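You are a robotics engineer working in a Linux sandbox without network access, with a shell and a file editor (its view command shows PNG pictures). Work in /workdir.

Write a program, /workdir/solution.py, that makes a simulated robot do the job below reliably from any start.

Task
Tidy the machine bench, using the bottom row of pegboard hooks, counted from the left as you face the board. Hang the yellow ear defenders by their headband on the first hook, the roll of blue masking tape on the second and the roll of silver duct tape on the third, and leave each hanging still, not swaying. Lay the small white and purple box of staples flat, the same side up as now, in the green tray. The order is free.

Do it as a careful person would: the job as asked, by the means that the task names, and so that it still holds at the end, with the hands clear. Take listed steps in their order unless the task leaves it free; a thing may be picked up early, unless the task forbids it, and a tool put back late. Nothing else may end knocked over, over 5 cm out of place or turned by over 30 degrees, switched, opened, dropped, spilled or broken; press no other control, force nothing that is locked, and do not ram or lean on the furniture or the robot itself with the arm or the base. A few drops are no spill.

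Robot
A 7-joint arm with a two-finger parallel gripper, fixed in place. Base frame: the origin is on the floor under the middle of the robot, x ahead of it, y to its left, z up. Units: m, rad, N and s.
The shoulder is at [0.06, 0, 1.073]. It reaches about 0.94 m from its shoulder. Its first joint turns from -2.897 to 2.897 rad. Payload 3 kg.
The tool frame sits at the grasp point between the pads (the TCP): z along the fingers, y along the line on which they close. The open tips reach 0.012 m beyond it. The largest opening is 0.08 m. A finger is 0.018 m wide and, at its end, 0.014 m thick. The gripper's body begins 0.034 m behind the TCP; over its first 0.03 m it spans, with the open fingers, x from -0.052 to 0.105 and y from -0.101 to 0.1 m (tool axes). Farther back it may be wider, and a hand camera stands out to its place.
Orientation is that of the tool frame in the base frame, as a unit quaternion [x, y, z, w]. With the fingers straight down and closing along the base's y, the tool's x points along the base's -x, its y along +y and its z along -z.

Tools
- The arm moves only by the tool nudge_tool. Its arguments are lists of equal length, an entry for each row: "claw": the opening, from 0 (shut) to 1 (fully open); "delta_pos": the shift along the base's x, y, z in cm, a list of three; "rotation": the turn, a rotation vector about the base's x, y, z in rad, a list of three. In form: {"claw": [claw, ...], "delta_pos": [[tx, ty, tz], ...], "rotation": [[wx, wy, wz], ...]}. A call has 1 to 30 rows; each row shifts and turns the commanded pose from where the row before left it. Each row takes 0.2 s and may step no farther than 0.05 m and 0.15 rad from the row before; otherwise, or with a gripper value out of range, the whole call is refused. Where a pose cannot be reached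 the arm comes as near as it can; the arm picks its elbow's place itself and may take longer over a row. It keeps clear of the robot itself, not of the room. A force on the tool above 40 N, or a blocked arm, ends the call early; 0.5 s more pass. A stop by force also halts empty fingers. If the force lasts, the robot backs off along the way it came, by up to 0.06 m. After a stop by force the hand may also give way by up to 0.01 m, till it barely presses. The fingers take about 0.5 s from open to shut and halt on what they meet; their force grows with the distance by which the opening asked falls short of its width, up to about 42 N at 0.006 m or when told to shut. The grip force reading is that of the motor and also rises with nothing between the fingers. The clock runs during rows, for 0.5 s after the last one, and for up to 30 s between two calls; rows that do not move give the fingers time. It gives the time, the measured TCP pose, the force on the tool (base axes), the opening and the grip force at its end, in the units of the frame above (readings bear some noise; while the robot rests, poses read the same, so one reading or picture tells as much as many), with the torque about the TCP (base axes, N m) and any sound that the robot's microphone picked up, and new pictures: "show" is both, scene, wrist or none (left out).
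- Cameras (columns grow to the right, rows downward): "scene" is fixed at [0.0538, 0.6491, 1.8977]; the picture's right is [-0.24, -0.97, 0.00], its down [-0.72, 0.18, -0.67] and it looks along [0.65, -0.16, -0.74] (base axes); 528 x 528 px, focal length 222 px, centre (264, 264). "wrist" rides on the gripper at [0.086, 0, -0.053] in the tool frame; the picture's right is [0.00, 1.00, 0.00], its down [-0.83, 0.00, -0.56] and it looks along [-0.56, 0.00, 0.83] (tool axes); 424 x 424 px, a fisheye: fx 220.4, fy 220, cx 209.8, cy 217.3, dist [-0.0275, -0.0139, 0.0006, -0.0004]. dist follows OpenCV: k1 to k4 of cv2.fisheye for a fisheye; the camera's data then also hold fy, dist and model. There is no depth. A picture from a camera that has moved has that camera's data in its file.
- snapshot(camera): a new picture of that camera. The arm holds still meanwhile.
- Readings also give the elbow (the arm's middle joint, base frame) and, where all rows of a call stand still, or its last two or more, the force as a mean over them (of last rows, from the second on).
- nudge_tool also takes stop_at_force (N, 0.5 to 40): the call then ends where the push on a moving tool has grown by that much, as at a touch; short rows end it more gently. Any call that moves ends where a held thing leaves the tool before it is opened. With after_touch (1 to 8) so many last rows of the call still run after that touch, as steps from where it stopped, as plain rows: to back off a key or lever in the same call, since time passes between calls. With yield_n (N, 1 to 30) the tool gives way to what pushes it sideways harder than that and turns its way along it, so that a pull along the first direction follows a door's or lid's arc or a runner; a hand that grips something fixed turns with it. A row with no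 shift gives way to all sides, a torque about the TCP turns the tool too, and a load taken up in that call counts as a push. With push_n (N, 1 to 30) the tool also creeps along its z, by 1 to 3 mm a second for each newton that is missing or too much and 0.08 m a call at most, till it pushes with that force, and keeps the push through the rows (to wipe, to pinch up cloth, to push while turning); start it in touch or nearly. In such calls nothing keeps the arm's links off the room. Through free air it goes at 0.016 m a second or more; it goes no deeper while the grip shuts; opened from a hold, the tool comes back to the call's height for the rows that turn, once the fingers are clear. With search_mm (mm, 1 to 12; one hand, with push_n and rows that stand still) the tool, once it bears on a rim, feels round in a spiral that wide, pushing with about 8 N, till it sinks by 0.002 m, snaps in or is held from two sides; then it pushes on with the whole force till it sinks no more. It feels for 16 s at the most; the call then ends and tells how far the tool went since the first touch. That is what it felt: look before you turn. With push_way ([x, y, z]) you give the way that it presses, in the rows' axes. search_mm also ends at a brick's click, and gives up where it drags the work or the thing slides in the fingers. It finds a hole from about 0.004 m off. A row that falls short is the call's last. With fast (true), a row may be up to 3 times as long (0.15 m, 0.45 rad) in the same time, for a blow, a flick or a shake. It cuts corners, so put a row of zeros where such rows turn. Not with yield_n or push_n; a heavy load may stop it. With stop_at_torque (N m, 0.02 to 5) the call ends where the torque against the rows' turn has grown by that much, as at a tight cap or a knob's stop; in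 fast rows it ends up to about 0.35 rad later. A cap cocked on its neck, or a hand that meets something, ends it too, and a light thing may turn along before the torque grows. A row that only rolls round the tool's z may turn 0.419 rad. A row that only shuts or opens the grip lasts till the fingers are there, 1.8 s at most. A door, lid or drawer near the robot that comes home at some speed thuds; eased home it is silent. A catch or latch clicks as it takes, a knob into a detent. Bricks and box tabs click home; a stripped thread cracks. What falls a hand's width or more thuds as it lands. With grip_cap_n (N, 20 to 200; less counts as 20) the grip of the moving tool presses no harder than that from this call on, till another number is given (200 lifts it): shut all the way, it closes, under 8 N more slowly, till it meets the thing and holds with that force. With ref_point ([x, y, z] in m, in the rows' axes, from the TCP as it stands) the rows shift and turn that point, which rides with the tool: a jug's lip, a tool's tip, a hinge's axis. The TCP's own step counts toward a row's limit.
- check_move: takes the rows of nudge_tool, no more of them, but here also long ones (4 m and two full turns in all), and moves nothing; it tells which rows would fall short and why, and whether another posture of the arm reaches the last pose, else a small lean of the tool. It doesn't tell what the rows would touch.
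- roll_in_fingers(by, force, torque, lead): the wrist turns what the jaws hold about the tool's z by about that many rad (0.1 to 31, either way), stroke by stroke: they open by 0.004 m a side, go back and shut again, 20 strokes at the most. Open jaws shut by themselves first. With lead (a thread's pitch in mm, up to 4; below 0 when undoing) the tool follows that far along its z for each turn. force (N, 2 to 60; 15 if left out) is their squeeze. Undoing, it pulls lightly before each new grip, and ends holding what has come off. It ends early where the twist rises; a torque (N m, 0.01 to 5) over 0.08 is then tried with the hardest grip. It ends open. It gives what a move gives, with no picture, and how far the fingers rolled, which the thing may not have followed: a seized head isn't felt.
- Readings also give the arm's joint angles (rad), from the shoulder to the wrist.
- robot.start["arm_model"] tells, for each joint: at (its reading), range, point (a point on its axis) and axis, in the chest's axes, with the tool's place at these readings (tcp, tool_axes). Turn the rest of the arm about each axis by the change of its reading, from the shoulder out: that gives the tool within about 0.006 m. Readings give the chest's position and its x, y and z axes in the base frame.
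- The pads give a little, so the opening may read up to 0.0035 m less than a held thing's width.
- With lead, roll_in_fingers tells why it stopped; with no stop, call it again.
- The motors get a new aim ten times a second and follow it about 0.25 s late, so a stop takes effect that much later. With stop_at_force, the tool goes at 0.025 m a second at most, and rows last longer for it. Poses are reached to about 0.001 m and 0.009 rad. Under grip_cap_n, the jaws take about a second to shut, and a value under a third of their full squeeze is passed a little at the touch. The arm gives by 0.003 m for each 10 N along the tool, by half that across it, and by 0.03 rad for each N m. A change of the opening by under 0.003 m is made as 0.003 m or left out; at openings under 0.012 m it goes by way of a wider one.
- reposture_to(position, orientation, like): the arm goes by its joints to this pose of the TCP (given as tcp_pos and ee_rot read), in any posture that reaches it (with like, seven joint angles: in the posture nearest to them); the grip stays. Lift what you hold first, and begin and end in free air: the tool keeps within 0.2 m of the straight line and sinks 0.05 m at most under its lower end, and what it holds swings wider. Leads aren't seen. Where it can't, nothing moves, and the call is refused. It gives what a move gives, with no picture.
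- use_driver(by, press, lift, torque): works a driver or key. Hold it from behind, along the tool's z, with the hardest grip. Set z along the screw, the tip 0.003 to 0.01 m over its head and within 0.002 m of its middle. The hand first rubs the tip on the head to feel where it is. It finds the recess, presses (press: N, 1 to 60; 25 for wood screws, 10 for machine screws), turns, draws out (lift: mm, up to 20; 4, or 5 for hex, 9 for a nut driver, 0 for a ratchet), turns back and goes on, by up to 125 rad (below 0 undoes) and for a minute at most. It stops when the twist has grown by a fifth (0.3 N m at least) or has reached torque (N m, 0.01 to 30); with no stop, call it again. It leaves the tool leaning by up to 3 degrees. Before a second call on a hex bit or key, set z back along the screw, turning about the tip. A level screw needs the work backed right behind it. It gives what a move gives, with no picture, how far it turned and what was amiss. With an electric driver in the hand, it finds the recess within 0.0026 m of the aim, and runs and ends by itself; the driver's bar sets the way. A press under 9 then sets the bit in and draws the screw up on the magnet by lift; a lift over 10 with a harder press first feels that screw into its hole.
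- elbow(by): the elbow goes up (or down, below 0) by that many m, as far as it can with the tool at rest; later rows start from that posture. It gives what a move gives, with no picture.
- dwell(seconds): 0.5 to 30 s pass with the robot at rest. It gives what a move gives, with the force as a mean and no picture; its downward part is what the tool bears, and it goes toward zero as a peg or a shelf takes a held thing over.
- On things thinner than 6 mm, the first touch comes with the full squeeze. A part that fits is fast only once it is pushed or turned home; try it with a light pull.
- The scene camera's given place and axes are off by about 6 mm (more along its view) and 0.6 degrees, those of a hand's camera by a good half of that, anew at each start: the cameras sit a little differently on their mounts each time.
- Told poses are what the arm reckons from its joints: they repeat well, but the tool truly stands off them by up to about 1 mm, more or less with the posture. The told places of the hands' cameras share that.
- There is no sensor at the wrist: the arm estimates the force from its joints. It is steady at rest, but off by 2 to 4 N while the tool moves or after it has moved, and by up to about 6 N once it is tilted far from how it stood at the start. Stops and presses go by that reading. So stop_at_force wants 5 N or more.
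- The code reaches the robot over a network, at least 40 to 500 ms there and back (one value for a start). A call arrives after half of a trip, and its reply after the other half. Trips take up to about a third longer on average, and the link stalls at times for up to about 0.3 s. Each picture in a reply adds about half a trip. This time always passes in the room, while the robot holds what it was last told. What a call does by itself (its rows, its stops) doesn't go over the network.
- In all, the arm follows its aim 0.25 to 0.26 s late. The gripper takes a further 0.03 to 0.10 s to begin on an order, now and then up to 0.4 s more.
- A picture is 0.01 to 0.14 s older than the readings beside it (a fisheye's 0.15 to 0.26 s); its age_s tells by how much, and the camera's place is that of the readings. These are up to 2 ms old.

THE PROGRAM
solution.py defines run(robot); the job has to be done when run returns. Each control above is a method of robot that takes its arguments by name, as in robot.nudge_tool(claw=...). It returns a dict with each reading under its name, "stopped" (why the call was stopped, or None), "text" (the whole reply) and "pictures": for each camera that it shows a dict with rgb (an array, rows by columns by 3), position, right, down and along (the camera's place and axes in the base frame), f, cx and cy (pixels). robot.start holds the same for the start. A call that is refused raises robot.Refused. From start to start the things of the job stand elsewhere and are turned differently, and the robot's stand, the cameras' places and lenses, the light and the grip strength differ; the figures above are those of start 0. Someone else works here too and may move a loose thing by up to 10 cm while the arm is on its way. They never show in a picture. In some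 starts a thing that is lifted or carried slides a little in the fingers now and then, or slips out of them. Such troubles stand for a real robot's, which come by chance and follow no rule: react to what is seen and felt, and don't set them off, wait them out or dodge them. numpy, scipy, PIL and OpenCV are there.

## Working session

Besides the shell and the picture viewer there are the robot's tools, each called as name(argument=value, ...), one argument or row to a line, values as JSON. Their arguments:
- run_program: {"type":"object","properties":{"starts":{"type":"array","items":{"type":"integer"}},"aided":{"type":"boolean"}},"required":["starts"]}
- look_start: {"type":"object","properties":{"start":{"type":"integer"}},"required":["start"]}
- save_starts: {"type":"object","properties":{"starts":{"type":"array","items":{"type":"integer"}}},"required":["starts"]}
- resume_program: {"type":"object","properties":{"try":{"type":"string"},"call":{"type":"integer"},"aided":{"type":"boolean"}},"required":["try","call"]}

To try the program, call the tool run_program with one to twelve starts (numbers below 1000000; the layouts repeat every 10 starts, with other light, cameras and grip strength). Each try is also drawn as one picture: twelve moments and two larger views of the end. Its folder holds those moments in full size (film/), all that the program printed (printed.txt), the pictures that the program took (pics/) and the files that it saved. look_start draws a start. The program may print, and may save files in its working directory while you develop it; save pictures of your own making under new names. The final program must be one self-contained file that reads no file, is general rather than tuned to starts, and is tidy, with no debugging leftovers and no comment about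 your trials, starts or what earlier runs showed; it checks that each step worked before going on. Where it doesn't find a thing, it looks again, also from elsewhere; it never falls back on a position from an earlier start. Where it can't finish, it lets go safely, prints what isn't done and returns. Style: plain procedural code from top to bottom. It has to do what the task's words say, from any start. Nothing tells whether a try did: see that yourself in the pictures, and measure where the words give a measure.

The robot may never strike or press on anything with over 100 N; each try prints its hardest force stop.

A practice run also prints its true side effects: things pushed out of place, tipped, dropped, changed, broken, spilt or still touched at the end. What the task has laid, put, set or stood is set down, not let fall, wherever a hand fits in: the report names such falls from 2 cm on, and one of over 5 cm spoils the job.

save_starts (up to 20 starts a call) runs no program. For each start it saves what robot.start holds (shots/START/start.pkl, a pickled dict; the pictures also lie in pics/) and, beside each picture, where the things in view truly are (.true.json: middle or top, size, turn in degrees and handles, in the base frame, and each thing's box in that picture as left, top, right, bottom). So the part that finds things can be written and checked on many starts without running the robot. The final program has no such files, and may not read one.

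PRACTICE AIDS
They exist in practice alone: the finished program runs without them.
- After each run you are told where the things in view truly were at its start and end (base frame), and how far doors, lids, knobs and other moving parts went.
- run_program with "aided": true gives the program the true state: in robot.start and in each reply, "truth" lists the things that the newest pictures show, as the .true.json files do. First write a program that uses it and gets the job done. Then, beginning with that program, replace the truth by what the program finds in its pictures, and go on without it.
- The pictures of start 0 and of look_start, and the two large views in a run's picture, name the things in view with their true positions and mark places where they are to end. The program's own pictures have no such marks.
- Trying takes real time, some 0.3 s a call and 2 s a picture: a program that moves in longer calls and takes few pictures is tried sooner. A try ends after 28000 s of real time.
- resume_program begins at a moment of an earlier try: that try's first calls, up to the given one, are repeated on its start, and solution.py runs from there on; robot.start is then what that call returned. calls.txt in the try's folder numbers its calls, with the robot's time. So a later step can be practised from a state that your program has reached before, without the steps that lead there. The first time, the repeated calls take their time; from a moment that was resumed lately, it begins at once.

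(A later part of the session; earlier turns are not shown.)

```bash
cd /workdir/runs; cat 015_start17/printed.txt | head -30; grep -v "settle" 015_start17/debug.txt | cut -c1-200 | sed -n 25,140p
```

```text
solution.py:758: RuntimeWarning: invalid value encountered in divide
  match = sum(cv2.filter2D(maps[colour], -1, mask / mask.sum() - halo(mask, 4) / halo(mask, 4).sum(),
Trouble: the ear defenders slipped out of the fingers.
Trouble: the ear defenders slipped out of the fingers.
Trouble: there is no room for the hand.
Trouble: there is no room for the hand.
Trouble: there is no room for the hand.
Trouble: the staple box slipped out of the fingers.
Trouble: the staple box slipped out of the fingers.
Trouble: there is no room for the hand.
Trouble: there is no room for the hand.
Trouble: there is no room for the hand.
Trouble: there is no room for the hand.
Trouble: there is no room for the hand.
Not done: duct tape.
  route 0 gap 0.044
#15 t30 reposture [0.5, -0.34, 0.01, 2.14, -0.08, 1.61, -0.28] [-0.46   -0.5595  1.1703] q [0.5, -0.34, 0.0, 2.14, -0.08, 1.61, -0.27] F [-1.3, -0.7, 0.2] w 0.08 
#16 t31 nudge pic [-0.4599 -0.5599  1.1704] q [0.5, -0.34, 0.0, 2.14, -0.08, 1.61, -0.27] F [-1.4, -0.7, 0.2] w 0.08 
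  route 0 gap 0.13
#17 t33 reposture [1.08, -0.33, 0.0, 2.13, 0.08, 1.61, 0.29] [-0.4599 -0.2995  1.1702] q [1.04, -0.33, 0.04, 2.13, 0.09, 1.61, 0.29] F [-1.3, -0.7, -0.5] w 0.08 
#18 t34 nudge pic [-0.4597 -0.2999  1.1701] q [1.04, -0.33, 0.04, 2.13, 0.1, 1.61, 0.28] F [-1.4, -0.7, -0.6] w 0.08 
  route 0 gap 0.031
#19 t36 reposture [1.02, 0.32, 0.03, 1.35, 0.06, 1.75, 0.26] [-0.2597 -0.2703  1.1701] q [1.0, 0.33, 0.05, 1.34, 0.06, 1.75, 0.26] F [-0.5, -1.0, -1.0] w 0.08 
#20 t37 nudge pic [-0.26   -0.2702  1.1704] q [1.0, 0.32, 0.05, 1.34, 0.06, 1.75, 0.26] F [-0.6, -0.9, -0.8] w 0.08 
  route 0 gap 0.018
#21 t39 reposture [0.66, 0.27, -0.02, 1.42, -0.04, 1.73, -0.15] [-0.2601 -0.5292  1.1698] q [0.65, 0.27, -0.01, 1.42, -0.04, 1.73, -0.15] F [-1.3, 0.1, -0.7] w 0.08 
#22 t40 nudge pic [-0.2598 -0.5303  1.1696] q [0.64, 0.27, -0.01, 1.42, -0.04, 1.74, -0.15] F [-1.1, 0.6, -1.3] w 0.08 
  label 2.69
  survey {'ear defenders': np.float32(0.76), 'duct tape': np.float32(0.87), 'masking tape': np.float32(0.78), 'staple box': np.float32(0.88), 'tray': np.float32(0.94)}
  cheapest 0.53 tool x [-0.0061  0.98   -0.1987] z [ 0.0012 -0.1987 -0.9801] at [-0.2886 -0.608   0.9332]
  route 0 gap 0.03
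#23 t54 reposture [0.54, 0.04, -0.01, 2.01, -0.22, 1.05, 1.42] [-0.2891 -0.608   1.0833] q [0.66, 0.04, -0.13, 2.01, -0.22, 1.05, 1.41] F [-0.3, 1.2, 0.0] w 0.08 
#24 t56 nudge [-0.2888 -0.6081  1.0831] q [0.66, 0.04, -0.13, 2.01, -0.22, 1.05, 1.41] F [-0.2, 1.0, 0.3] w 0.062 
#25 t57 nudge pic [-0.2888 -0.6081  1.0831] q [0.66, 0.04, -0.13, 2.01, -0.22, 1.05, 1.41] F [-0.2, 1.0, 0.3] w 0.062 
#26 t61 nudge [-0.2888 -0.5956  0.987 ] q [0.66, 0.14, -0.12, 2.14, -0.24, 0.82, 1.47] F [-0.1, -0.3, 0.1] w 0.062 
#27 t62 nudge pic [-0.2889 -0.5956  0.9871] q [0.66, 0.14, -0.12, 2.14, -0.24, 0.82, 1.47] F [-0.1, -0.3, 0.1] w 0.062 
#28 t66 nudge [-0.2896 -0.6056  0.9336] q [0.64, 0.23, -0.12, 2.17, -0.26, 0.7, 1.48] F [-1.2, -0.3, 1.2] w 0.0619 
#29 t67 nudge [-0.2885 -0.6055  0.9341] q [0.64, 0.23, -0.12, 2.16, -0.26, 0.71, 1.48] F [-0.4, -0.3, 2.6] w 0.0507 
#30 t68 nudge [-0.29   -0.5968  1.0089] q [0.65, 0.1, -0.11, 2.13, -0.23, 0.87, 1.45] F [-2.0, -0.5, -1.4] w 0.0 stopped in row 6: the held thing left the tool; the commanded pose is now the measured 
TROUBLE the ear defenders slipped out of the fingers
#31 t70 nudge [-0.2904 -0.587   1.0601] q [0.66, 0.04, -0.09, 2.07, -0.22, 0.99, 1.44] F [-0.8, -0.5, -1.2] w 0.0 
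  route 0 gap 0.021
#32 t73 reposture [0.5, -0.34, 0.01, 2.14, -0.08, 1.61, -0.28] [-0.4604 -0.5598  1.1699] q [0.49, -0.35, 0.01, 2.14, -0.07, 1.61, -0.28] F [-2.4, 0.7, -1.0] w 0.0 
#33 t74 nudge pic [-0.4602 -0.5599  1.1697] q [0.49, -0.35, 0.01, 2.14, -0.07, 1.61, -0.28] F [-2.5, 0.8, -1.1] w 0.0 
  route 0 gap 0.131
#34 t76 reposture [1.08, -0.33, 0.0, 2.13, 0.08, 1.61, 0.29] [-0.4602 -0.2993  1.1699] q [1.04, -0.34, 0.04, 2.13, 0.09, 1.61, 0.28] F [-0.4, 0.0, -1.2] w 0.0 
#35 t77 nudge pic [-0.4601 -0.2997  1.1699] q [1.04, -0.34, 0.04, 2.13, 0.09, 1.61, 0.28] F [-0.4, -0.1, -1.2] w 0.0 
  route 0 gap 0.031
#36 t79 reposture [1.02, 0.32, 0.03, 1.35, 0.06, 1.75, 0.26] [-0.2599 -0.2697  1.1698] q [1.0, 0.32, 0.05, 1.35, 0.06, 1.74, 0.27] F [-0.9, -0.9, -0.9] w 0.0 
#37 t80 nudge pic [-0.2601 -0.2696  1.1699] q [1.0, 0.32, 0.05, 1.35, 0.06, 1.74, 0.27] F [-0.9, -0.9, -0.9] w 0.0 
  route 0 gap 0.019
#38 t82 reposture [0.66, 0.27, -0.02, 1.42, -0.04, 1.73, -0.15] [-0.2605 -0.5309  1.17  ] q [0.65, 0.26, -0.01, 1.43, -0.04, 1.73, -0.15] F [-1.7, -0.6, -0.2] w 0.0 
#39 t82 nudge pic [-0.26   -0.5303  1.17  ] q [0.65, 0.26, -0.01, 1.42, -0.04, 1.73, -0.15] F [-1.9, -0.9, -0.4] w 0.0 
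  label 3.0
  survey {'ear defenders': np.float32(0.74), 'duct tape': np.float32(0.86), 'masking tape': np.float32(0.79), 'staple box': np.float32(0.87), 'tray': np.float32(0.94)}
  cheapest 0.52 tool x [ 0.      0.9801 -0.1987] z [ 0.     -0.1987 -0.9801] at [-0.3095 -0.574   0.9332]
  route 0 gap 0.032
#40 t93 reposture [0.57, -0.04, 0.02, 2.1, -0.23, 1.05, 1.48] [-0.309  -0.5736  1.0838] q [0.67, -0.04, -0.08, 2.1, -0.23, 1.05, 1.48] F [-1.5, 0.7, -0.3] w 0.0 
#41 t94 nudge [-0.3093 -0.5738  1.0832] q [0.67, -0.04, -0.08, 2.1, -0.23, 1.05, 1.48] F [-2.5, 0.1, -0.7] w 0.0617 
#42 t95 nudge pic [-0.3093 -0.5738  1.0831] q [0.67, -0.04, -0.08, 2.1, -0.23, 1.05, 1.48] F [-2.5, 0.1, -0.7] w 0.0617 
#43 t100 nudge [-0.3099 -0.5616  0.9872] q [0.66, 0.06, -0.07, 2.23, -0.26, 0.82, 1.54] F [-0.7, -0.3, -0.5] w 0.0617 
#44 t101 nudge pic [-0.31   -0.5616  0.9875] q [0.66, 0.06, -0.07, 2.23, -0.26, 0.82, 1.54] F [-0.7, -0.2, -0.4] w 0.0617 
#45 t104 nudge [-0.3097 -0.5723  0.933 ] q [0.54, 0.16, 0.02, 2.26, -0.32, 0.69, 1.58] F [-0.8, -0.8, 0.0] w 0.0616 
#46 t106 nudge [-0.3096 -0.5723  0.9331] q [0.54, 0.16, 0.02, 2.26, -0.32, 0.7, 1.57] F [0.1, -0.6, -0.5] w 0.0507 
#47 t108 nudge [-0.3091 -0.5676  1.0359] q [0.55, 0.0, 0.04, 2.18, -0.24, 0.93, 1.5] F [-1.3, -0.9, -3.0] w 0.0 stopped in row 8: the held thing left the tool; the commanded pose is now the measured o
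TROUBLE the ear defenders slipped out of the fingers
#48 t109 nudge [-0.3097 -0.5577  1.0849] q [0.55, -0.06, 0.06, 2.12, -0.22, 1.05, 1.49] F [-0.2, -0.5, -2.8] w 0.0 
  route 0 gap 0.046
#49 t112 reposture [0.5, -0.34, 0.01, 2.14, -0.08, 1.61, -0.28] [-0.4604 -0.5602  1.1703] q [0.5, -0.34, 0.0, 2.14, -0.07, 1.61, -0.28] F [0.0, 1.5, -1.4] w 0.0 
#50 t113 nudge pic [-0.4603 -0.5604  1.1703] q [0.5, -0.34, 0.0, 2.14, -0.07, 1.61, -0.28] F [-0.2, 1.3, -1.4] w 0.0 
  route 0 gap 0.13
#51 t115 reposture [1.08, -0.33, 0.0, 2.13, 0.08, 1.61, 0.29] [-0.4602 -0.2996  1.1701] q [1.05, -0.33, 0.04, 2.13, 0.09, 1.61, 0.28] F [-1.3, 0.7, -2.7] w 0.0 
#52 t116 nudge pic [-0.4602 -0.3     1.1701] q [1.05, -0.33, 0.04, 2.13, 0.09, 1.61, 0.28] F [-1.4, 0.8, -2.6] w 0.0 
  route 0 gap 0.031
#53 t118 reposture [1.02, 0.32, 0.03, 1.35, 0.06, 1.75, 0.26] [-0.2597 -0.2701  1.1696] q [1.0, 0.32, 0.04, 1.35, 0.06, 1.74, 0.26] F [-1.8, 0.8, -2.1] w 0.0 
#54 t119 nudge pic [-0.26   -0.2701  1.1697] q [1.0, 0.32, 0.04, 1.35, 0.06, 1.74, 0.26] F [-2.0, 0.6, -1.8] w 0.0 
  route 0 gap 0.019
#55 t121 reposture [0.66, 0.27, -0.02, 1.42, -0.04, 1.73, -0.15] [-0.2603 -0.5294  1.1702] q [0.65, 0.26, -0.01, 1.43, -0.04, 1.73, -0.15] F [-2.4, 0.6, -0.9] w 0.0 
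#56 t123 nudge pic [-0.2603 -0.5304  1.1703] q [0.65, 0.26, -0.01, 1.42, -0.04, 1.73, -0.15] F [-2.5, 0.5, -1.2] w 0.0 
  label 2.9
  survey {'ear defenders': np.float32(0.8), 'duct tape': np.float32(0.86), 'masking tape': np.float32(0.79), 'staple box': np.float32(0.88), 'tray': np.float32(0.94)}
  cheapest 9.24 tool x [-0.1456  0.9692 -0.1987] z [ 0.0295 -0.1965 -0.9801] at [-0.1046 -0.5272  0.9332]
  route 0 gap 0.027
#57 t136 reposture [0.68, 0.19, 0.01, 1.81, -0.22, 1.1, 1.42] [-0.2196 -0.5275  1.0836] q [0.71, 0.19, -0.02, 1.81, -0.22, 1.1, 1.42] F [-1.8, 0.2, -0.8] w 0.0 
#58 t138 nudge [-0.2196 -0.5273  1.0835] q [0.71, 0.19, -0.02, 1.81, -0.22, 1.1, 1.42] F [-1.9, 0.2, -0.7] w 0.0617 
#59 t138 nudge pic [-0.2196 -0.5273  1.0835] q [0.71, 0.19, -0.02, 1.81, -0.22, 1.1, 1.42] F [-1.7, 0.2, -0.9] w 0.0617 
#60 t145 nudge [-0.1068 -0.5171  0.9867] q [0.72, 0.63, -0.01, 1.39, -0.22, 1.09, 1.42] F [-0.6, 0.2, -0.9] w 0.0617 
#61 t146 nudge pic [-0.1069 -0.5172  0.9866] q [0.72, 0.63, -0.01, 1.39, -0.22, 1.08, 1.42] F [-0.7, 0.3, -0.9] w 0.0617 
#62 t149 nudge [-0.1035 -0.5281  0.9342] q [0.71, 0.7, -0.02, 1.42, -0.22, 0.98, 1.42] F [-0.5, -0.5, 1.3] w 0.0616 
#63 t151 nudge [-0.1034 -0.5282  0.9338] q [0.71, 0.7, -0.01, 1.42, -0.22, 0.98, 1.41] F [-0.5, 0.6, 0.2] w 0.0508 
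#64 t154 nudge [-0.2198 -0.528   1.0824] q [0.69, 0.18, -0.01, 1.82, -0.21, 1.1, 1.38] F [-0.1, 0.3, -2.7] w 0.0508 
#65 t157 nudge [-0.3707 -0.505   1.2913] q [0.68, -0.29, 0.03, 1.84, -0.18, 1.55, 1.31] F [-0.1, 0.4, -3.8] w 0.0508 
  route 1 gap 0.005
reposture refused [1.45, -0.01, -0.08, 1.57, -1.57, 0.59, -1.54] it found no way there; nothing moved
#66 t162 nudge [-0.2708 -0.4524  1.3595] q [0.79, -0.2, 0.12, 1.76, -0.61, 1.21, 0.35] F [-0.5, -0.9, -4.9] w 0.0508 
#67 t166 reposture [1.45, -0.01, -0.08, 1.57, -1.57, 0.59, -1.54] [-0.243  -0.0924  1.4782] q [1.19, -0.01, 0.18, 1.57, -1.58, 0.59, -1.52] F [0.4, -3.5, -2.8] w 0.0508 
#68 t168 reposture [1.49, 0.28, -0.12, 1.32, -1.57, 0.59, -1.54] [-0.1761 -0.0322  1.4263] q [1.46, 0.27, -0.08, 1.32, -1.58, 0.59, -1.53] F [1.1, -3.7, -4.6] w 0.0508 
#69 t169 nudge pic [-0.1762 -0.0317  1.4261] q [1.46, 0.27, -0.08, 1.32, -1.58, 0.59, -1.53] F [0.6, -3.6, -4.5] w 0.0508 
  in hand ear defenders [0.72 0.73] shift [-0.0008  0.     -0.    ] turn [0.     0.0125 0.    ]
#70 t170 nudge [-0.1762 -0.0327  1.4266] q [1.45, 0.27, -0.08, 1.32, -1.58, 0.59, -1.54] F [0.1, -3.0, -4.5] w 0.0508 
#71 t175 nudge [-0.0686 -0.0368  1.404 ] q [1.31, 0.71, -0.04, 0.75, -1.36, 0.52, -1.8] F [-1.0, -3.4, -2.1] w 0.0508 
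#72 t177 nudge [-0.0687 -0.0374  1.3952] q [1.32, 0.69, -0.05, 0.8, -1.39, 0.51, -1.74] F [-0.7, -3.7, -3.2] w 0.0508 stopped in row 6: the force on the tool changed by as much as was asked; the comma
  seated [ 0.     -0.0006  0.003 ]
#73 t178 nudge [-0.0687 -0.0374  1.3951] q [1.32, 0.69, -0.05, 0.8, -1.39, 0.51, -1.75] F [-0.5, -3.4, -1.6] w 0.0647 
#74 t180 nudge [-0.119  -0.0362  1.395 ] q [1.41, 0.45, -0.11, 1.14, -1.56, 0.53, -1.54] F [1.0, -3.3, -0.7] w 0.0647 
#75 t182 nudge [-0.2203 -0.0368  1.3946] q [1.52, 0.13, -0.09, 1.56, -1.72, 0.66, -1.37] F [-0.2, -2.5, -2.0] w 0.0647 
#76 t182 nudge pic [-0.22   -0.0367  1.3951] q [1.52, 0.13, -0.09, 1.56, -1.72, 0.66, -1.38] F [-0.4, -2.8, -2.0] w 0.0647 
  hanging ear defenders 0.64 [-0.0025 -0.01    0.002 ] [-0.1394  0.016  -0.0006]
#77 t184 nudge pic [-0.22   -0.0367  1.3951] q [1.52, 0.13, -0.09, 1.56, -1.72, 0.66, -1.38] F [-0.4, -2.9, -2.0] w 0.0647 
  hanging ear defenders 0.66 [-0.0025 -0.01    0.002 ] [-0.1394  0.016  -0.0006]
#78 t184 nudge pic [-0.22   -0.0367  1.3951] q [1.52, 0.13, -0.09, 1.56, -1.72, 0.66, -1.38] F [-0.4, -2.8, -2.0] w 0.0647 
  hanging ear defenders 0.66 [-0.0025 -0.01    0.002 ] [-0.1394  0.016  -0.0006]
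DONE ear defenders
  cheapest 2.64 tool x [-0. -1.  0.] z [ 0.  0. -1.] at [-0.5417 -0.516   0.918 ]
  route 0 gap 0.031
#79 t198 reposture [0.57, -0.8, -0.05, 2.78, -0.04, 1.16, -1.81] [-0.5419 -0.5165  1.0679] q [0.58, -0.8, -0.06, 2.78, -0.05, 1.16, -1.8] F [-1.0, 0.5, -0.5] w 0.0647 
#80 t200 nudge [-0.5417 -0.5165  1.0679] q [0.58, -0.8, -0.06, 2.78, -0.05, 1.16, -1.8] F [-1.0, 0.6, -0.6] w 0.0419 
#81 t200 nudge pic [-0.5417 -0.5165  1.0679] q [0.58, -0.8, -0.06, 2.78, -0.05, 1.16, -1.8] F [-1.1, 0.6, -0.6] w 0.0419 
#82 t205 nudge [-0.5416 -0.5149  0.9733] q [0.58, -0.65, -0.07, 2.95, -0.06, 0.84, -1.79] F [-1.2, -0.3, 0.8] w 0.0419 
#83 t206 nudge pic [-0.5417 -0.5148  0.9734] q [0.58, -0.65, -0.07, 2.95, -0.06, 0.85, -1.79] F [-1.2, -0.4, 0.9] w 0.0419 
#84 t208 nudge [-0.5423 -0.5157  1.0682] q [0.59, -0.81, -0.07, 2.78, -0.05, 1.16, -1.79] F [-0.7, -0.9, -2.2] w 0.0419 
#85 t209 nudge pic [-0.5423 -0.5159  1.0679] q [0.59, -0.8, -0.07, 2.78, -0.05, 1.16, -1.79] F [-0.7, -1.0, -2.1] w 0.0419 
TROUBLE there is no room for the hand
#86 t224 nudge [-0.5423 -0.5157  1.1176] q [0.6, -0.83, -0.07, 2.67, -0.04, 1.3, -1.79] F [-0.4, 0.8, -1.7] w 0.0419 
  route 0 gap 0.08
#87 t227 reposture [0.5, -0.34, 0.01, 2.14, -0.08, 1.61, -0.28] [-0.4597 -0.56    1.1698] q [0.47, -0.34, 0.03, 2.14, -0.07, 1.61, -0.28] F [-2.3, -0.9, -2.4] w 0.0419 
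#88 t227 nudge pic [-0.4598 -0.5599  1.1698] q [0.47, -0.34, 0.03, 2.14, -0.07, 1.61, -0.28] F [-2.2, -0.9, -2.3] w 0.0419 
  route 0 gap 0.13
#89 t229 reposture [1.08, -0.33, 0.0, 2.13, 0.08, 1.61, 0.29] [-0.4603 -0.2995  1.1698] q [1.04, -0.33, 0.04, 2.13, 0.09, 1.61, 0.29] F [-1.2, 1.3, -1.1] w 0.0419 
#90 t230 nudge pic [-0.4602 -0.2999  1.1698] q [1.04, -0.33, 0.04, 2.13, 0.09, 1.61, 0.29] F [-1.3, 1.2, -1.1] w 0.0419 
  route 0 gap 0.031
```

```bash
cd /workdir/runs; for d in 014_* 015_*; do echo "== $d"; grep -B4 "seated" $d/debug.txt | grep -E "nudge \[" | cut -c1-110 | awk 'NR%3!=0'; done 2>/dev/null | head -130; cat ../dev/t21.py
```

```text
== 014_start0
#34 t70 nudge [-0.1781 -0.1159  1.4283] q [1.23, 0.12, 0.05, 1.5, -1.58, 0.52, -1.55] F [-0.8, -0.6, -1.3] w 0
#35 t76 nudge [-0.0708 -0.1124  1.4064] q [1.23, 0.5, -0.06, 1.05, -1.4, 0.43, -1.71] F [-1.2, -0.4, -0.7] w 0
#64 t143 nudge [-0.1758 -0.5059  1.4872] q [-1.18, 0.19, 1.91, 1.81, -0.28, -0.16, -3.28] F [0.3, 0.2, -1.9] w
#65 t149 nudge [-0.0623 -0.5116  1.4661] q [0.17, 0.38, 0.62, 1.36, -0.32, -0.1, -3.28] F [0.1, -2.6, -0.4] w 
#85 t193 nudge [-0.1691 -0.3813  1.4969] q [0.71, -0.03, 0.02, 1.62, -1.21, -0.04, -1.91] F [0.2, -1.5, 0.4] w
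#86 t200 nudge [-0.0396 -0.3754  1.4755] q [0.7, 0.43, 0.12, 1.11, -0.94, 0.04, -2.23] F [0.0, -2.0, -3.0] w 0
== 014_start1
#34 t80 nudge [-0.1772 -0.0321  1.4275] q [0.48, 0.21, -0.08, 1.4, -1.62, 0.38, -1.5] F [-1.0, 2.0, -5.8] w 0.
#35 t86 nudge [-0.0695 -0.0371  1.4044] q [0.36, 0.63, -0.03, 0.88, -1.33, 0.31, -1.8] F [0.4, 0.4, -4.8] w 0.
#57 t135 nudge [-0.1748 -0.5045  1.4943] q [-1.45, 0.39, 1.42, 1.59, -0.34, -0.07, -3.27] F [0.2, 1.0, -5.8] w
#58 t141 nudge [-0.0604 -0.5103  1.4705] q [-0.73, 0.69, 0.88, 1.0, -0.46, 0.08, -3.29] F [0.3, 1.9, -6.6] w 0
#76 t182 nudge [-0.1657 -0.2756  1.4926] q [-0.03, 0.09, 0.0, 1.49, -1.17, -0.03, -2.08] F [0.7, 1.6, -3.8] w 
#77 t189 nudge [-0.0363 -0.2814  1.4708] q [-0.08, 0.61, 0.19, 0.88, -0.73, 0.11, -2.65] F [-1.3, 1.4, -4.0] w
== 014_start17
#109 t255 nudge [-0.164  -0.2769  1.4987] q [0.89, 0.02, 0.05, 1.51, -1.45, 0.16, -1.7] F [-0.5, -2.5, -3.0] w
#110 t262 nudge [-0.0362 -0.2814  1.4766] q [0.89, 0.5, 0.05, 0.98, -1.1, 0.16, -2.08] F [-0.3, -3.5, -2.3] w 
#218 t500 nudge [-0.177  -0.0322  1.4277] q [1.42, 0.27, -0.06, 1.32, -1.54, 0.54, -1.59] F [-1.2, -3.1, -4.4]
#219 t506 nudge [-0.0711 -0.0382  1.4059] q [1.29, 0.68, -0.01, 0.78, -1.31, 0.48, -1.85] F [-1.4, -2.4, -3.7]
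#263 t606 nudge [-0.1735 -0.6093  1.4982] q [-0.91, 0.43, 1.67, 1.7, -0.27, -0.08, -3.3] F [-0.2, -3.3, -5.1] 
#264 t611 nudge [-0.0599 -0.6048  1.4762] q [-0.13, 0.6, 1.02, 1.22, -0.43, 0.0, -3.22] F [-0.7, -4.0, -2.8] w
== 014_start18
#54 t147 nudge [-0.1738 -0.5049  1.489 ] q [-1.02, 0.17, 1.65, 1.69, -0.99, -0.17, -2.52] F [-3.5, 2.4, -7.9] 
#55 t153 nudge [-0.0606 -0.5113  1.4664] q [0.14, 0.42, 0.61, 1.28, -0.82, -0.08, -2.76] F [-2.0, 1.7, -8.3] w
#95 t259 nudge [-0.1754 -0.0324  1.4294] q [1.4, 0.28, -0.02, 1.28, -1.35, 0.6, -1.72] F [-2.1, 3.7, -9.0] w 0
#96 t264 nudge [-0.079  -0.032   1.4303] q [1.3, 0.8, 0.07, 0.52, -1.08, 0.65, -2.12] F [-1.3, 2.4, -8.0] w 0.
#114 t310 nudge [-0.164  -0.2776  1.4886] q [0.86, 0.02, 0.07, 1.52, -1.59, 0.15, -1.75] F [-3.4, 3.5, -4.7] w
#115 t317 nudge [-0.0354 -0.2831  1.467 ] q [0.88, 0.5, 0.04, 0.99, -1.21, 0.14, -2.15] F [-3.1, 1.9, -6.4] w 
== 014_start19
#41 t85 nudge [-0.1811 -0.1167  1.4269] q [0.64, 0.17, -0.03, 1.44, -1.44, 0.66, -1.65] F [-1.6, -0.2, -2.0] w
#42 t91 nudge [-0.0729 -0.1122  1.4051] q [0.54, 0.55, -0.03, 0.96, -1.28, 0.58, -1.83] F [-2.6, 0.3, -0.6] w 
#60 t128 nudge [-0.1748 -0.5048  1.4923] q [0.22, -0.12, -0.25, 1.88, -0.13, -0.2, -3.14] F [-2.4, -0.4, -2.4]
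#61 t136 nudge [-0.0609 -0.5105  1.4705] q [2.15, -0.58, -1.87, 1.27, -1.63, 0.2, -2.18] F [-3.8, 0.6, -1.3] w
#79 t174 nudge [-0.1652 -0.2766  1.4967] q [0.26, 0.0, 0.02, 1.53, -1.48, 0.28, -1.69] F [-2.9, -0.7, 0.0] w 0
#80 t180 nudge [-0.0362 -0.2821  1.4744] q [0.2, 0.47, 0.04, 1.0, -1.24, 0.23, -1.98] F [-3.0, 0.2, 0.7] w 0.0
== 014_start3
#35 t80 nudge [-0.1767 -0.0329  1.4283] q [1.43, 0.26, -0.08, 1.32, -1.56, 0.5, -1.56] F [0.2, 4.1, -4.0] w 0.
#36 t86 nudge [-0.0695 -0.0383  1.4059] q [1.28, 0.69, -0.01, 0.78, -1.29, 0.43, -1.86] F [-0.5, 1.9, -6.2] w 
#58 t140 nudge [-0.1748 -0.5059  1.4917] q [-1.21, 0.18, 1.96, 1.8, -0.16, -0.14, -3.28] F [1.1, 3.6, -3.9] w 
#59 t146 nudge [-0.0609 -0.5096  1.4696] q [0.19, 0.39, 0.6, 1.34, -0.38, -0.08, -3.12] F [0.8, 3.5, -4.1] w 0
#84 t208 nudge [-0.1639 -0.2773  1.4973] q [0.87, 0.02, 0.07, 1.52, -1.39, 0.16, -1.79] F [0.6, 2.1, -2.0] w 0
#85 t215 nudge [-0.034  -0.2814  1.475 ] q [0.89, 0.5, 0.05, 0.98, -1.05, 0.17, -2.16] F [0.4, 3.7, -3.9] w 0.
== 014_start4
#34 t66 nudge [-0.1788 -0.1168  1.4284] q [0.65, 0.18, -0.04, 1.43, -1.47, 0.68, -1.63] F [-2.1, -2.0, 0.5] w 
#35 t72 nudge [-0.0732 -0.1112  1.406 ] q [0.55, 0.56, -0.04, 0.96, -1.32, 0.6, -1.8] F [-1.5, -2.0, 2.6] w 0.
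#53 t109 nudge [-0.1761 -0.5049  1.5005] q [0.29, -0.13, -0.3, 1.87, -0.07, -0.16, -3.05] F [-1.4, -3.0, 1.8] 
#54 t116 nudge [-0.0629 -0.5097  1.4787] q [-0.02, 0.25, 0.08, 1.42, 0.5, -0.11, -3.6] F [-2.5, -2.2, 2.2] w 0
#74 t165 nudge [-0.1642 -0.2767  1.4967] q [0.3, 0.0, -0.02, 1.53, -1.47, 0.28, -1.7] F [-2.1, -2.2, 3.7] w 0.
#75 t172 nudge [-0.0363 -0.2822  1.474 ] q [0.22, 0.46, -0.0, 1.01, -1.2, 0.23, -1.96] F [-1.9, -2.4, 4.2] w 0
== 014_start5
#35 t74 nudge [-0.1726 -0.0317  1.4281] q [1.42, 0.3, -0.03, 1.27, -1.39, 0.63, -1.69] F [0.4, -1.0, -0.9] w 0
#36 t78 nudge [-0.076  -0.0322  1.4289] q [1.31, 0.83, 0.06, 0.48, -1.1, 0.68, -2.12] F [-1.5, -1.5, -1.4] w 0
#61 t139 nudge [-0.1733 -0.5044  1.4953] q [-1.02, 0.23, 1.72, 1.7, -0.89, -0.1, -2.59] F [0.1, 0.0, -1.9] w 0
#62 t145 nudge [-0.0608 -0.5086  1.4736] q [0.04, 0.46, 0.78, 1.26, -0.84, -0.02, -2.72] F [-2.5, -0.6, 0.6] w
#80 t186 nudge [-0.1636 -0.2752  1.5019] q [0.92, 0.02, 0.03, 1.51, -1.44, 0.18, -1.64] F [-0.9, -2.7, -0.7] w
#81 t193 nudge [-0.0338 -0.2813  1.4799] q [0.87, 0.51, 0.09, 0.95, -1.12, 0.2, -2.0] F [0.8, 0.7, 1.3] w 0.01
== 014_start6
#36 t78 nudge [-0.1755 -0.0317  1.4285] q [1.42, 0.28, -0.04, 1.3, -1.43, 0.56, -1.66] F [-1.7, -0.4, -2.1] w 
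#37 t84 nudge [-0.0686 -0.0379  1.4065] q [1.29, 0.71, 0.01, 0.73, -1.2, 0.53, -1.95] F [0.4, -0.2, -1.7] w 0.
#56 t124 nudge [-0.1705 -0.2769  1.4967] q [0.95, -0.0, -0.01, 1.54, -1.48, 0.14, -1.72] F [-1.5, -0.7, -1.3] 
#57 t130 nudge [-0.044  -0.2822  1.4745] q [0.87, 0.45, 0.05, 1.04, -1.13, 0.14, -2.08] F [-1.6, -0.5, -0.4] w
#91 t210 nudge [-0.1737 -0.6076  1.4904] q [-0.94, 0.42, 1.7, 1.73, -0.19, -0.09, -3.17] F [-0.6, -1.0, -2.5] 
#92 t216 nudge [-0.0602 -0.6034  1.4685] q [-0.12, 0.55, 0.98, 1.26, -0.26, -0.02, -3.14] F [-0.7, -1.3, -0.8]
== 015_start1
#36 t94 nudge [-0.1755 -0.0321  1.4261] q [0.51, 0.21, -0.1, 1.4, -1.62, 0.41, -1.49] F [0.1, 2.4, -5.8] w 0.0
#37 t100 nudge [-0.0698 -0.0365  1.4052] q [0.39, 0.63, -0.06, 0.87, -1.36, 0.35, -1.76] F [0.7, 1.8, -3.1] w 
#59 t163 nudge [-0.1738 -0.5065  1.4829] q [-0.25, 0.09, 0.1, 1.46, 1.4, 0.14, 1.44] F [-0.3, 1.1, -4.7] w 0.0
#60 t169 nudge [-0.0606 -0.5126  1.4617] q [-0.16, 0.53, 0.01, 0.96, 1.03, 0.17, 1.81] F [0.6, 1.6, -5.4] w 0.
#79 t216 nudge [-0.1639 -0.2768  1.4974] q [0.01, 0.1, -0.04, 1.47, -1.2, -0.04, -1.93] F [0.2, 1.6, -5.6] w 0
#80 t223 nudge [-0.0349 -0.281   1.4765] q [-0.07, 0.64, 0.18, 0.83, -0.74, 0.1, -2.52] F [-2.2, 1.5, -3.0] w 
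== 015_start17
#70 t170 nudge [-0.1762 -0.0327  1.4266] q [1.45, 0.27, -0.08, 1.32, -1.58, 0.59, -1.54] F [0.1, -3.0, -4.5] w
#71 t175 nudge [-0.0686 -0.0368  1.404 ] q [1.31, 0.71, -0.04, 0.75, -1.36, 0.52, -1.8] F [-1.0, -3.4, -2.1] w
#124 t326 nudge [-0.1635 -0.277   1.4967] q [1.0, 0.02, -0.07, 1.5, -1.56, 0.14, -1.58] F [1.1, -3.1, -1.4] w 
#125 t333 nudge [-0.0339 -0.283   1.4756] q [0.89, 0.51, 0.03, 0.96, -1.12, 0.14, -2.04] F [-0.6, -2.2, -3.1] 
== 015_start18
#53 t145 nudge [-0.1818 -0.1138  1.4285] q [1.33, 0.11, -0.07, 1.52, -1.64, 0.49, -1.47] F [-1.9, 2.7, -8.5] w
#54 t151 nudge [-0.0758 -0.1089  1.4075] q [1.23, 0.48, -0.06, 1.08, -1.46, 0.39, -1.65] F [-2.7, 4.0, -8.7] w
#73 t211 nudge [-0.1738 -0.6103  1.4993] q [0.6, -0.0, 0.0, 1.54, 1.41, 0.18, -1.4] F [-1.0, 3.5, -10.1] w 0.0
#74 t218 nudge [-0.0601 -0.6053  1.4759] q [0.63, 0.39, 0.0, 1.11, 1.16, 0.18, -1.16] F [-3.3, 2.3, -8.6] w 0.
#93 t267 nudge [-0.1644 -0.2761  1.4985] q [0.91, 0.02, 0.03, 1.52, -1.38, 0.16, -1.76] F [-2.0, 1.2, -8.2] w 
#94 t274 nudge [-0.0352 -0.2815  1.4756] q [0.85, 0.5, 0.11, 0.97, -1.08, 0.18, -2.12] F [-1.6, 3.1, -5.1] w 0
== 015_start19
#35 t81 nudge [-0.1777 -0.1181  1.4292] q [0.61, 0.16, -0.03, 1.44, -1.47, 0.58, -1.63] F [-2.6, -0.5, -2.0] w
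#36 t87 nudge [-0.0715 -0.1124  1.4076] q [0.52, 0.55, -0.03, 0.98, -1.3, 0.51, -1.82] F [-2.4, 0.8, -0.8] w 0
#56 t133 nudge [-0.1749 -0.5056  1.4963] q [0.23, -0.13, -0.24, 1.88, -0.02, -0.18, -3.15] F [-1.1, 0.6, -2.1]
#57 t141 nudge [-0.0618 -0.5098  1.4754] q [2.52, -0.34, -2.53, 1.3, -1.16, -0.05, -2.18] F [-1.6, -0.1, 0.0] 
#76 t186 nudge [-0.1641 -0.2772  1.4971] q [0.36, 0.0, -0.08, 1.53, -1.45, 0.28, -1.7] F [-3.2, -0.4, 0.1] w 0
#77 t192 nudge [-0.0348 -0.2816  1.4752] q [0.25, 0.47, -0.04, 1.0, -1.12, 0.23, -2.02] F [-3.0, -0.4, 0.0] w 
== 015_start6
#40 t96 nudge [-0.1831 -0.0314  1.4366] q [1.47, 0.26, -0.08, 1.32, -1.6, 0.6, -1.53] F [-1.6, -0.7, -1.4] w 0
#41 t102 nudge [-0.0755 -0.0359  1.4145] q [1.32, 0.68, -0.04, 0.77, -1.37, 0.51, -1.78] F [-1.3, -1.0, -0.7] 
#60 t160 nudge [-0.174  -0.6105  1.4997] q [0.59, -0.0, 0.0, 1.54, 1.4, 0.2, -1.4] F [-0.9, 0.4, -2.2] w 0.020
#61 t166 nudge [-0.0603 -0.6048  1.4779] q [0.63, 0.39, 0.0, 1.11, 1.14, 0.16, -1.13] F [-0.9, -0.8, -3.3] w 0
#98 t249 nudge [-0.1647 -0.2773  1.5004] q [0.85, 0.02, 0.09, 1.52, -1.36, 0.15, -1.79] F [-0.3, -0.8, -2.0] w
#99 t256 nudge [-0.0345 -0.2819  1.478 ] q [0.87, 0.5, 0.08, 0.97, -1.03, 0.19, -2.15] F [-1.8, 0.2, -0.5] w 0
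from tr import *
for run in ['014_start6','014_start1','014_start4','013_start2']:
    s,log=loadrun(run); s.base=log[-1]['base']; s.mount=log[-1]['mount']; s.reply=log[-1]
    s.hooks={EAR:np.array([0,-0.075,1.503]),BLUE:np.array([0,-0.329,1.503]),DUCT:np.array([0,-0.5576,1.503])}
    print(run)
    for name in (EAR,BLUE,DUCT):
        for side in (1,-1):
            ih=inv(turn(Z,0.5)@shift(0.047*side,0,0.004 if name==BLUE else 0.014)@DOWN) if name!=EAR else inv(shift(0.038 * side, 0.02, 0.016) @ DOWN)
            t0=time.time(); cost,spin=best_spin(s,name,ih); way=way_onto_hook(s,name,ih,spin)
            print('  ->',name,side,round(cost,2),way[-1][:3,3].round(3),way[-1][:3,0].round(1),np.round(posture_for(s,*way)[1] if cost<9 else 0,2),round(time.time()-t0,1),box_gaps(FURNITURE, moved(way[-1], hand_points(0.04))).min().round(3))
```

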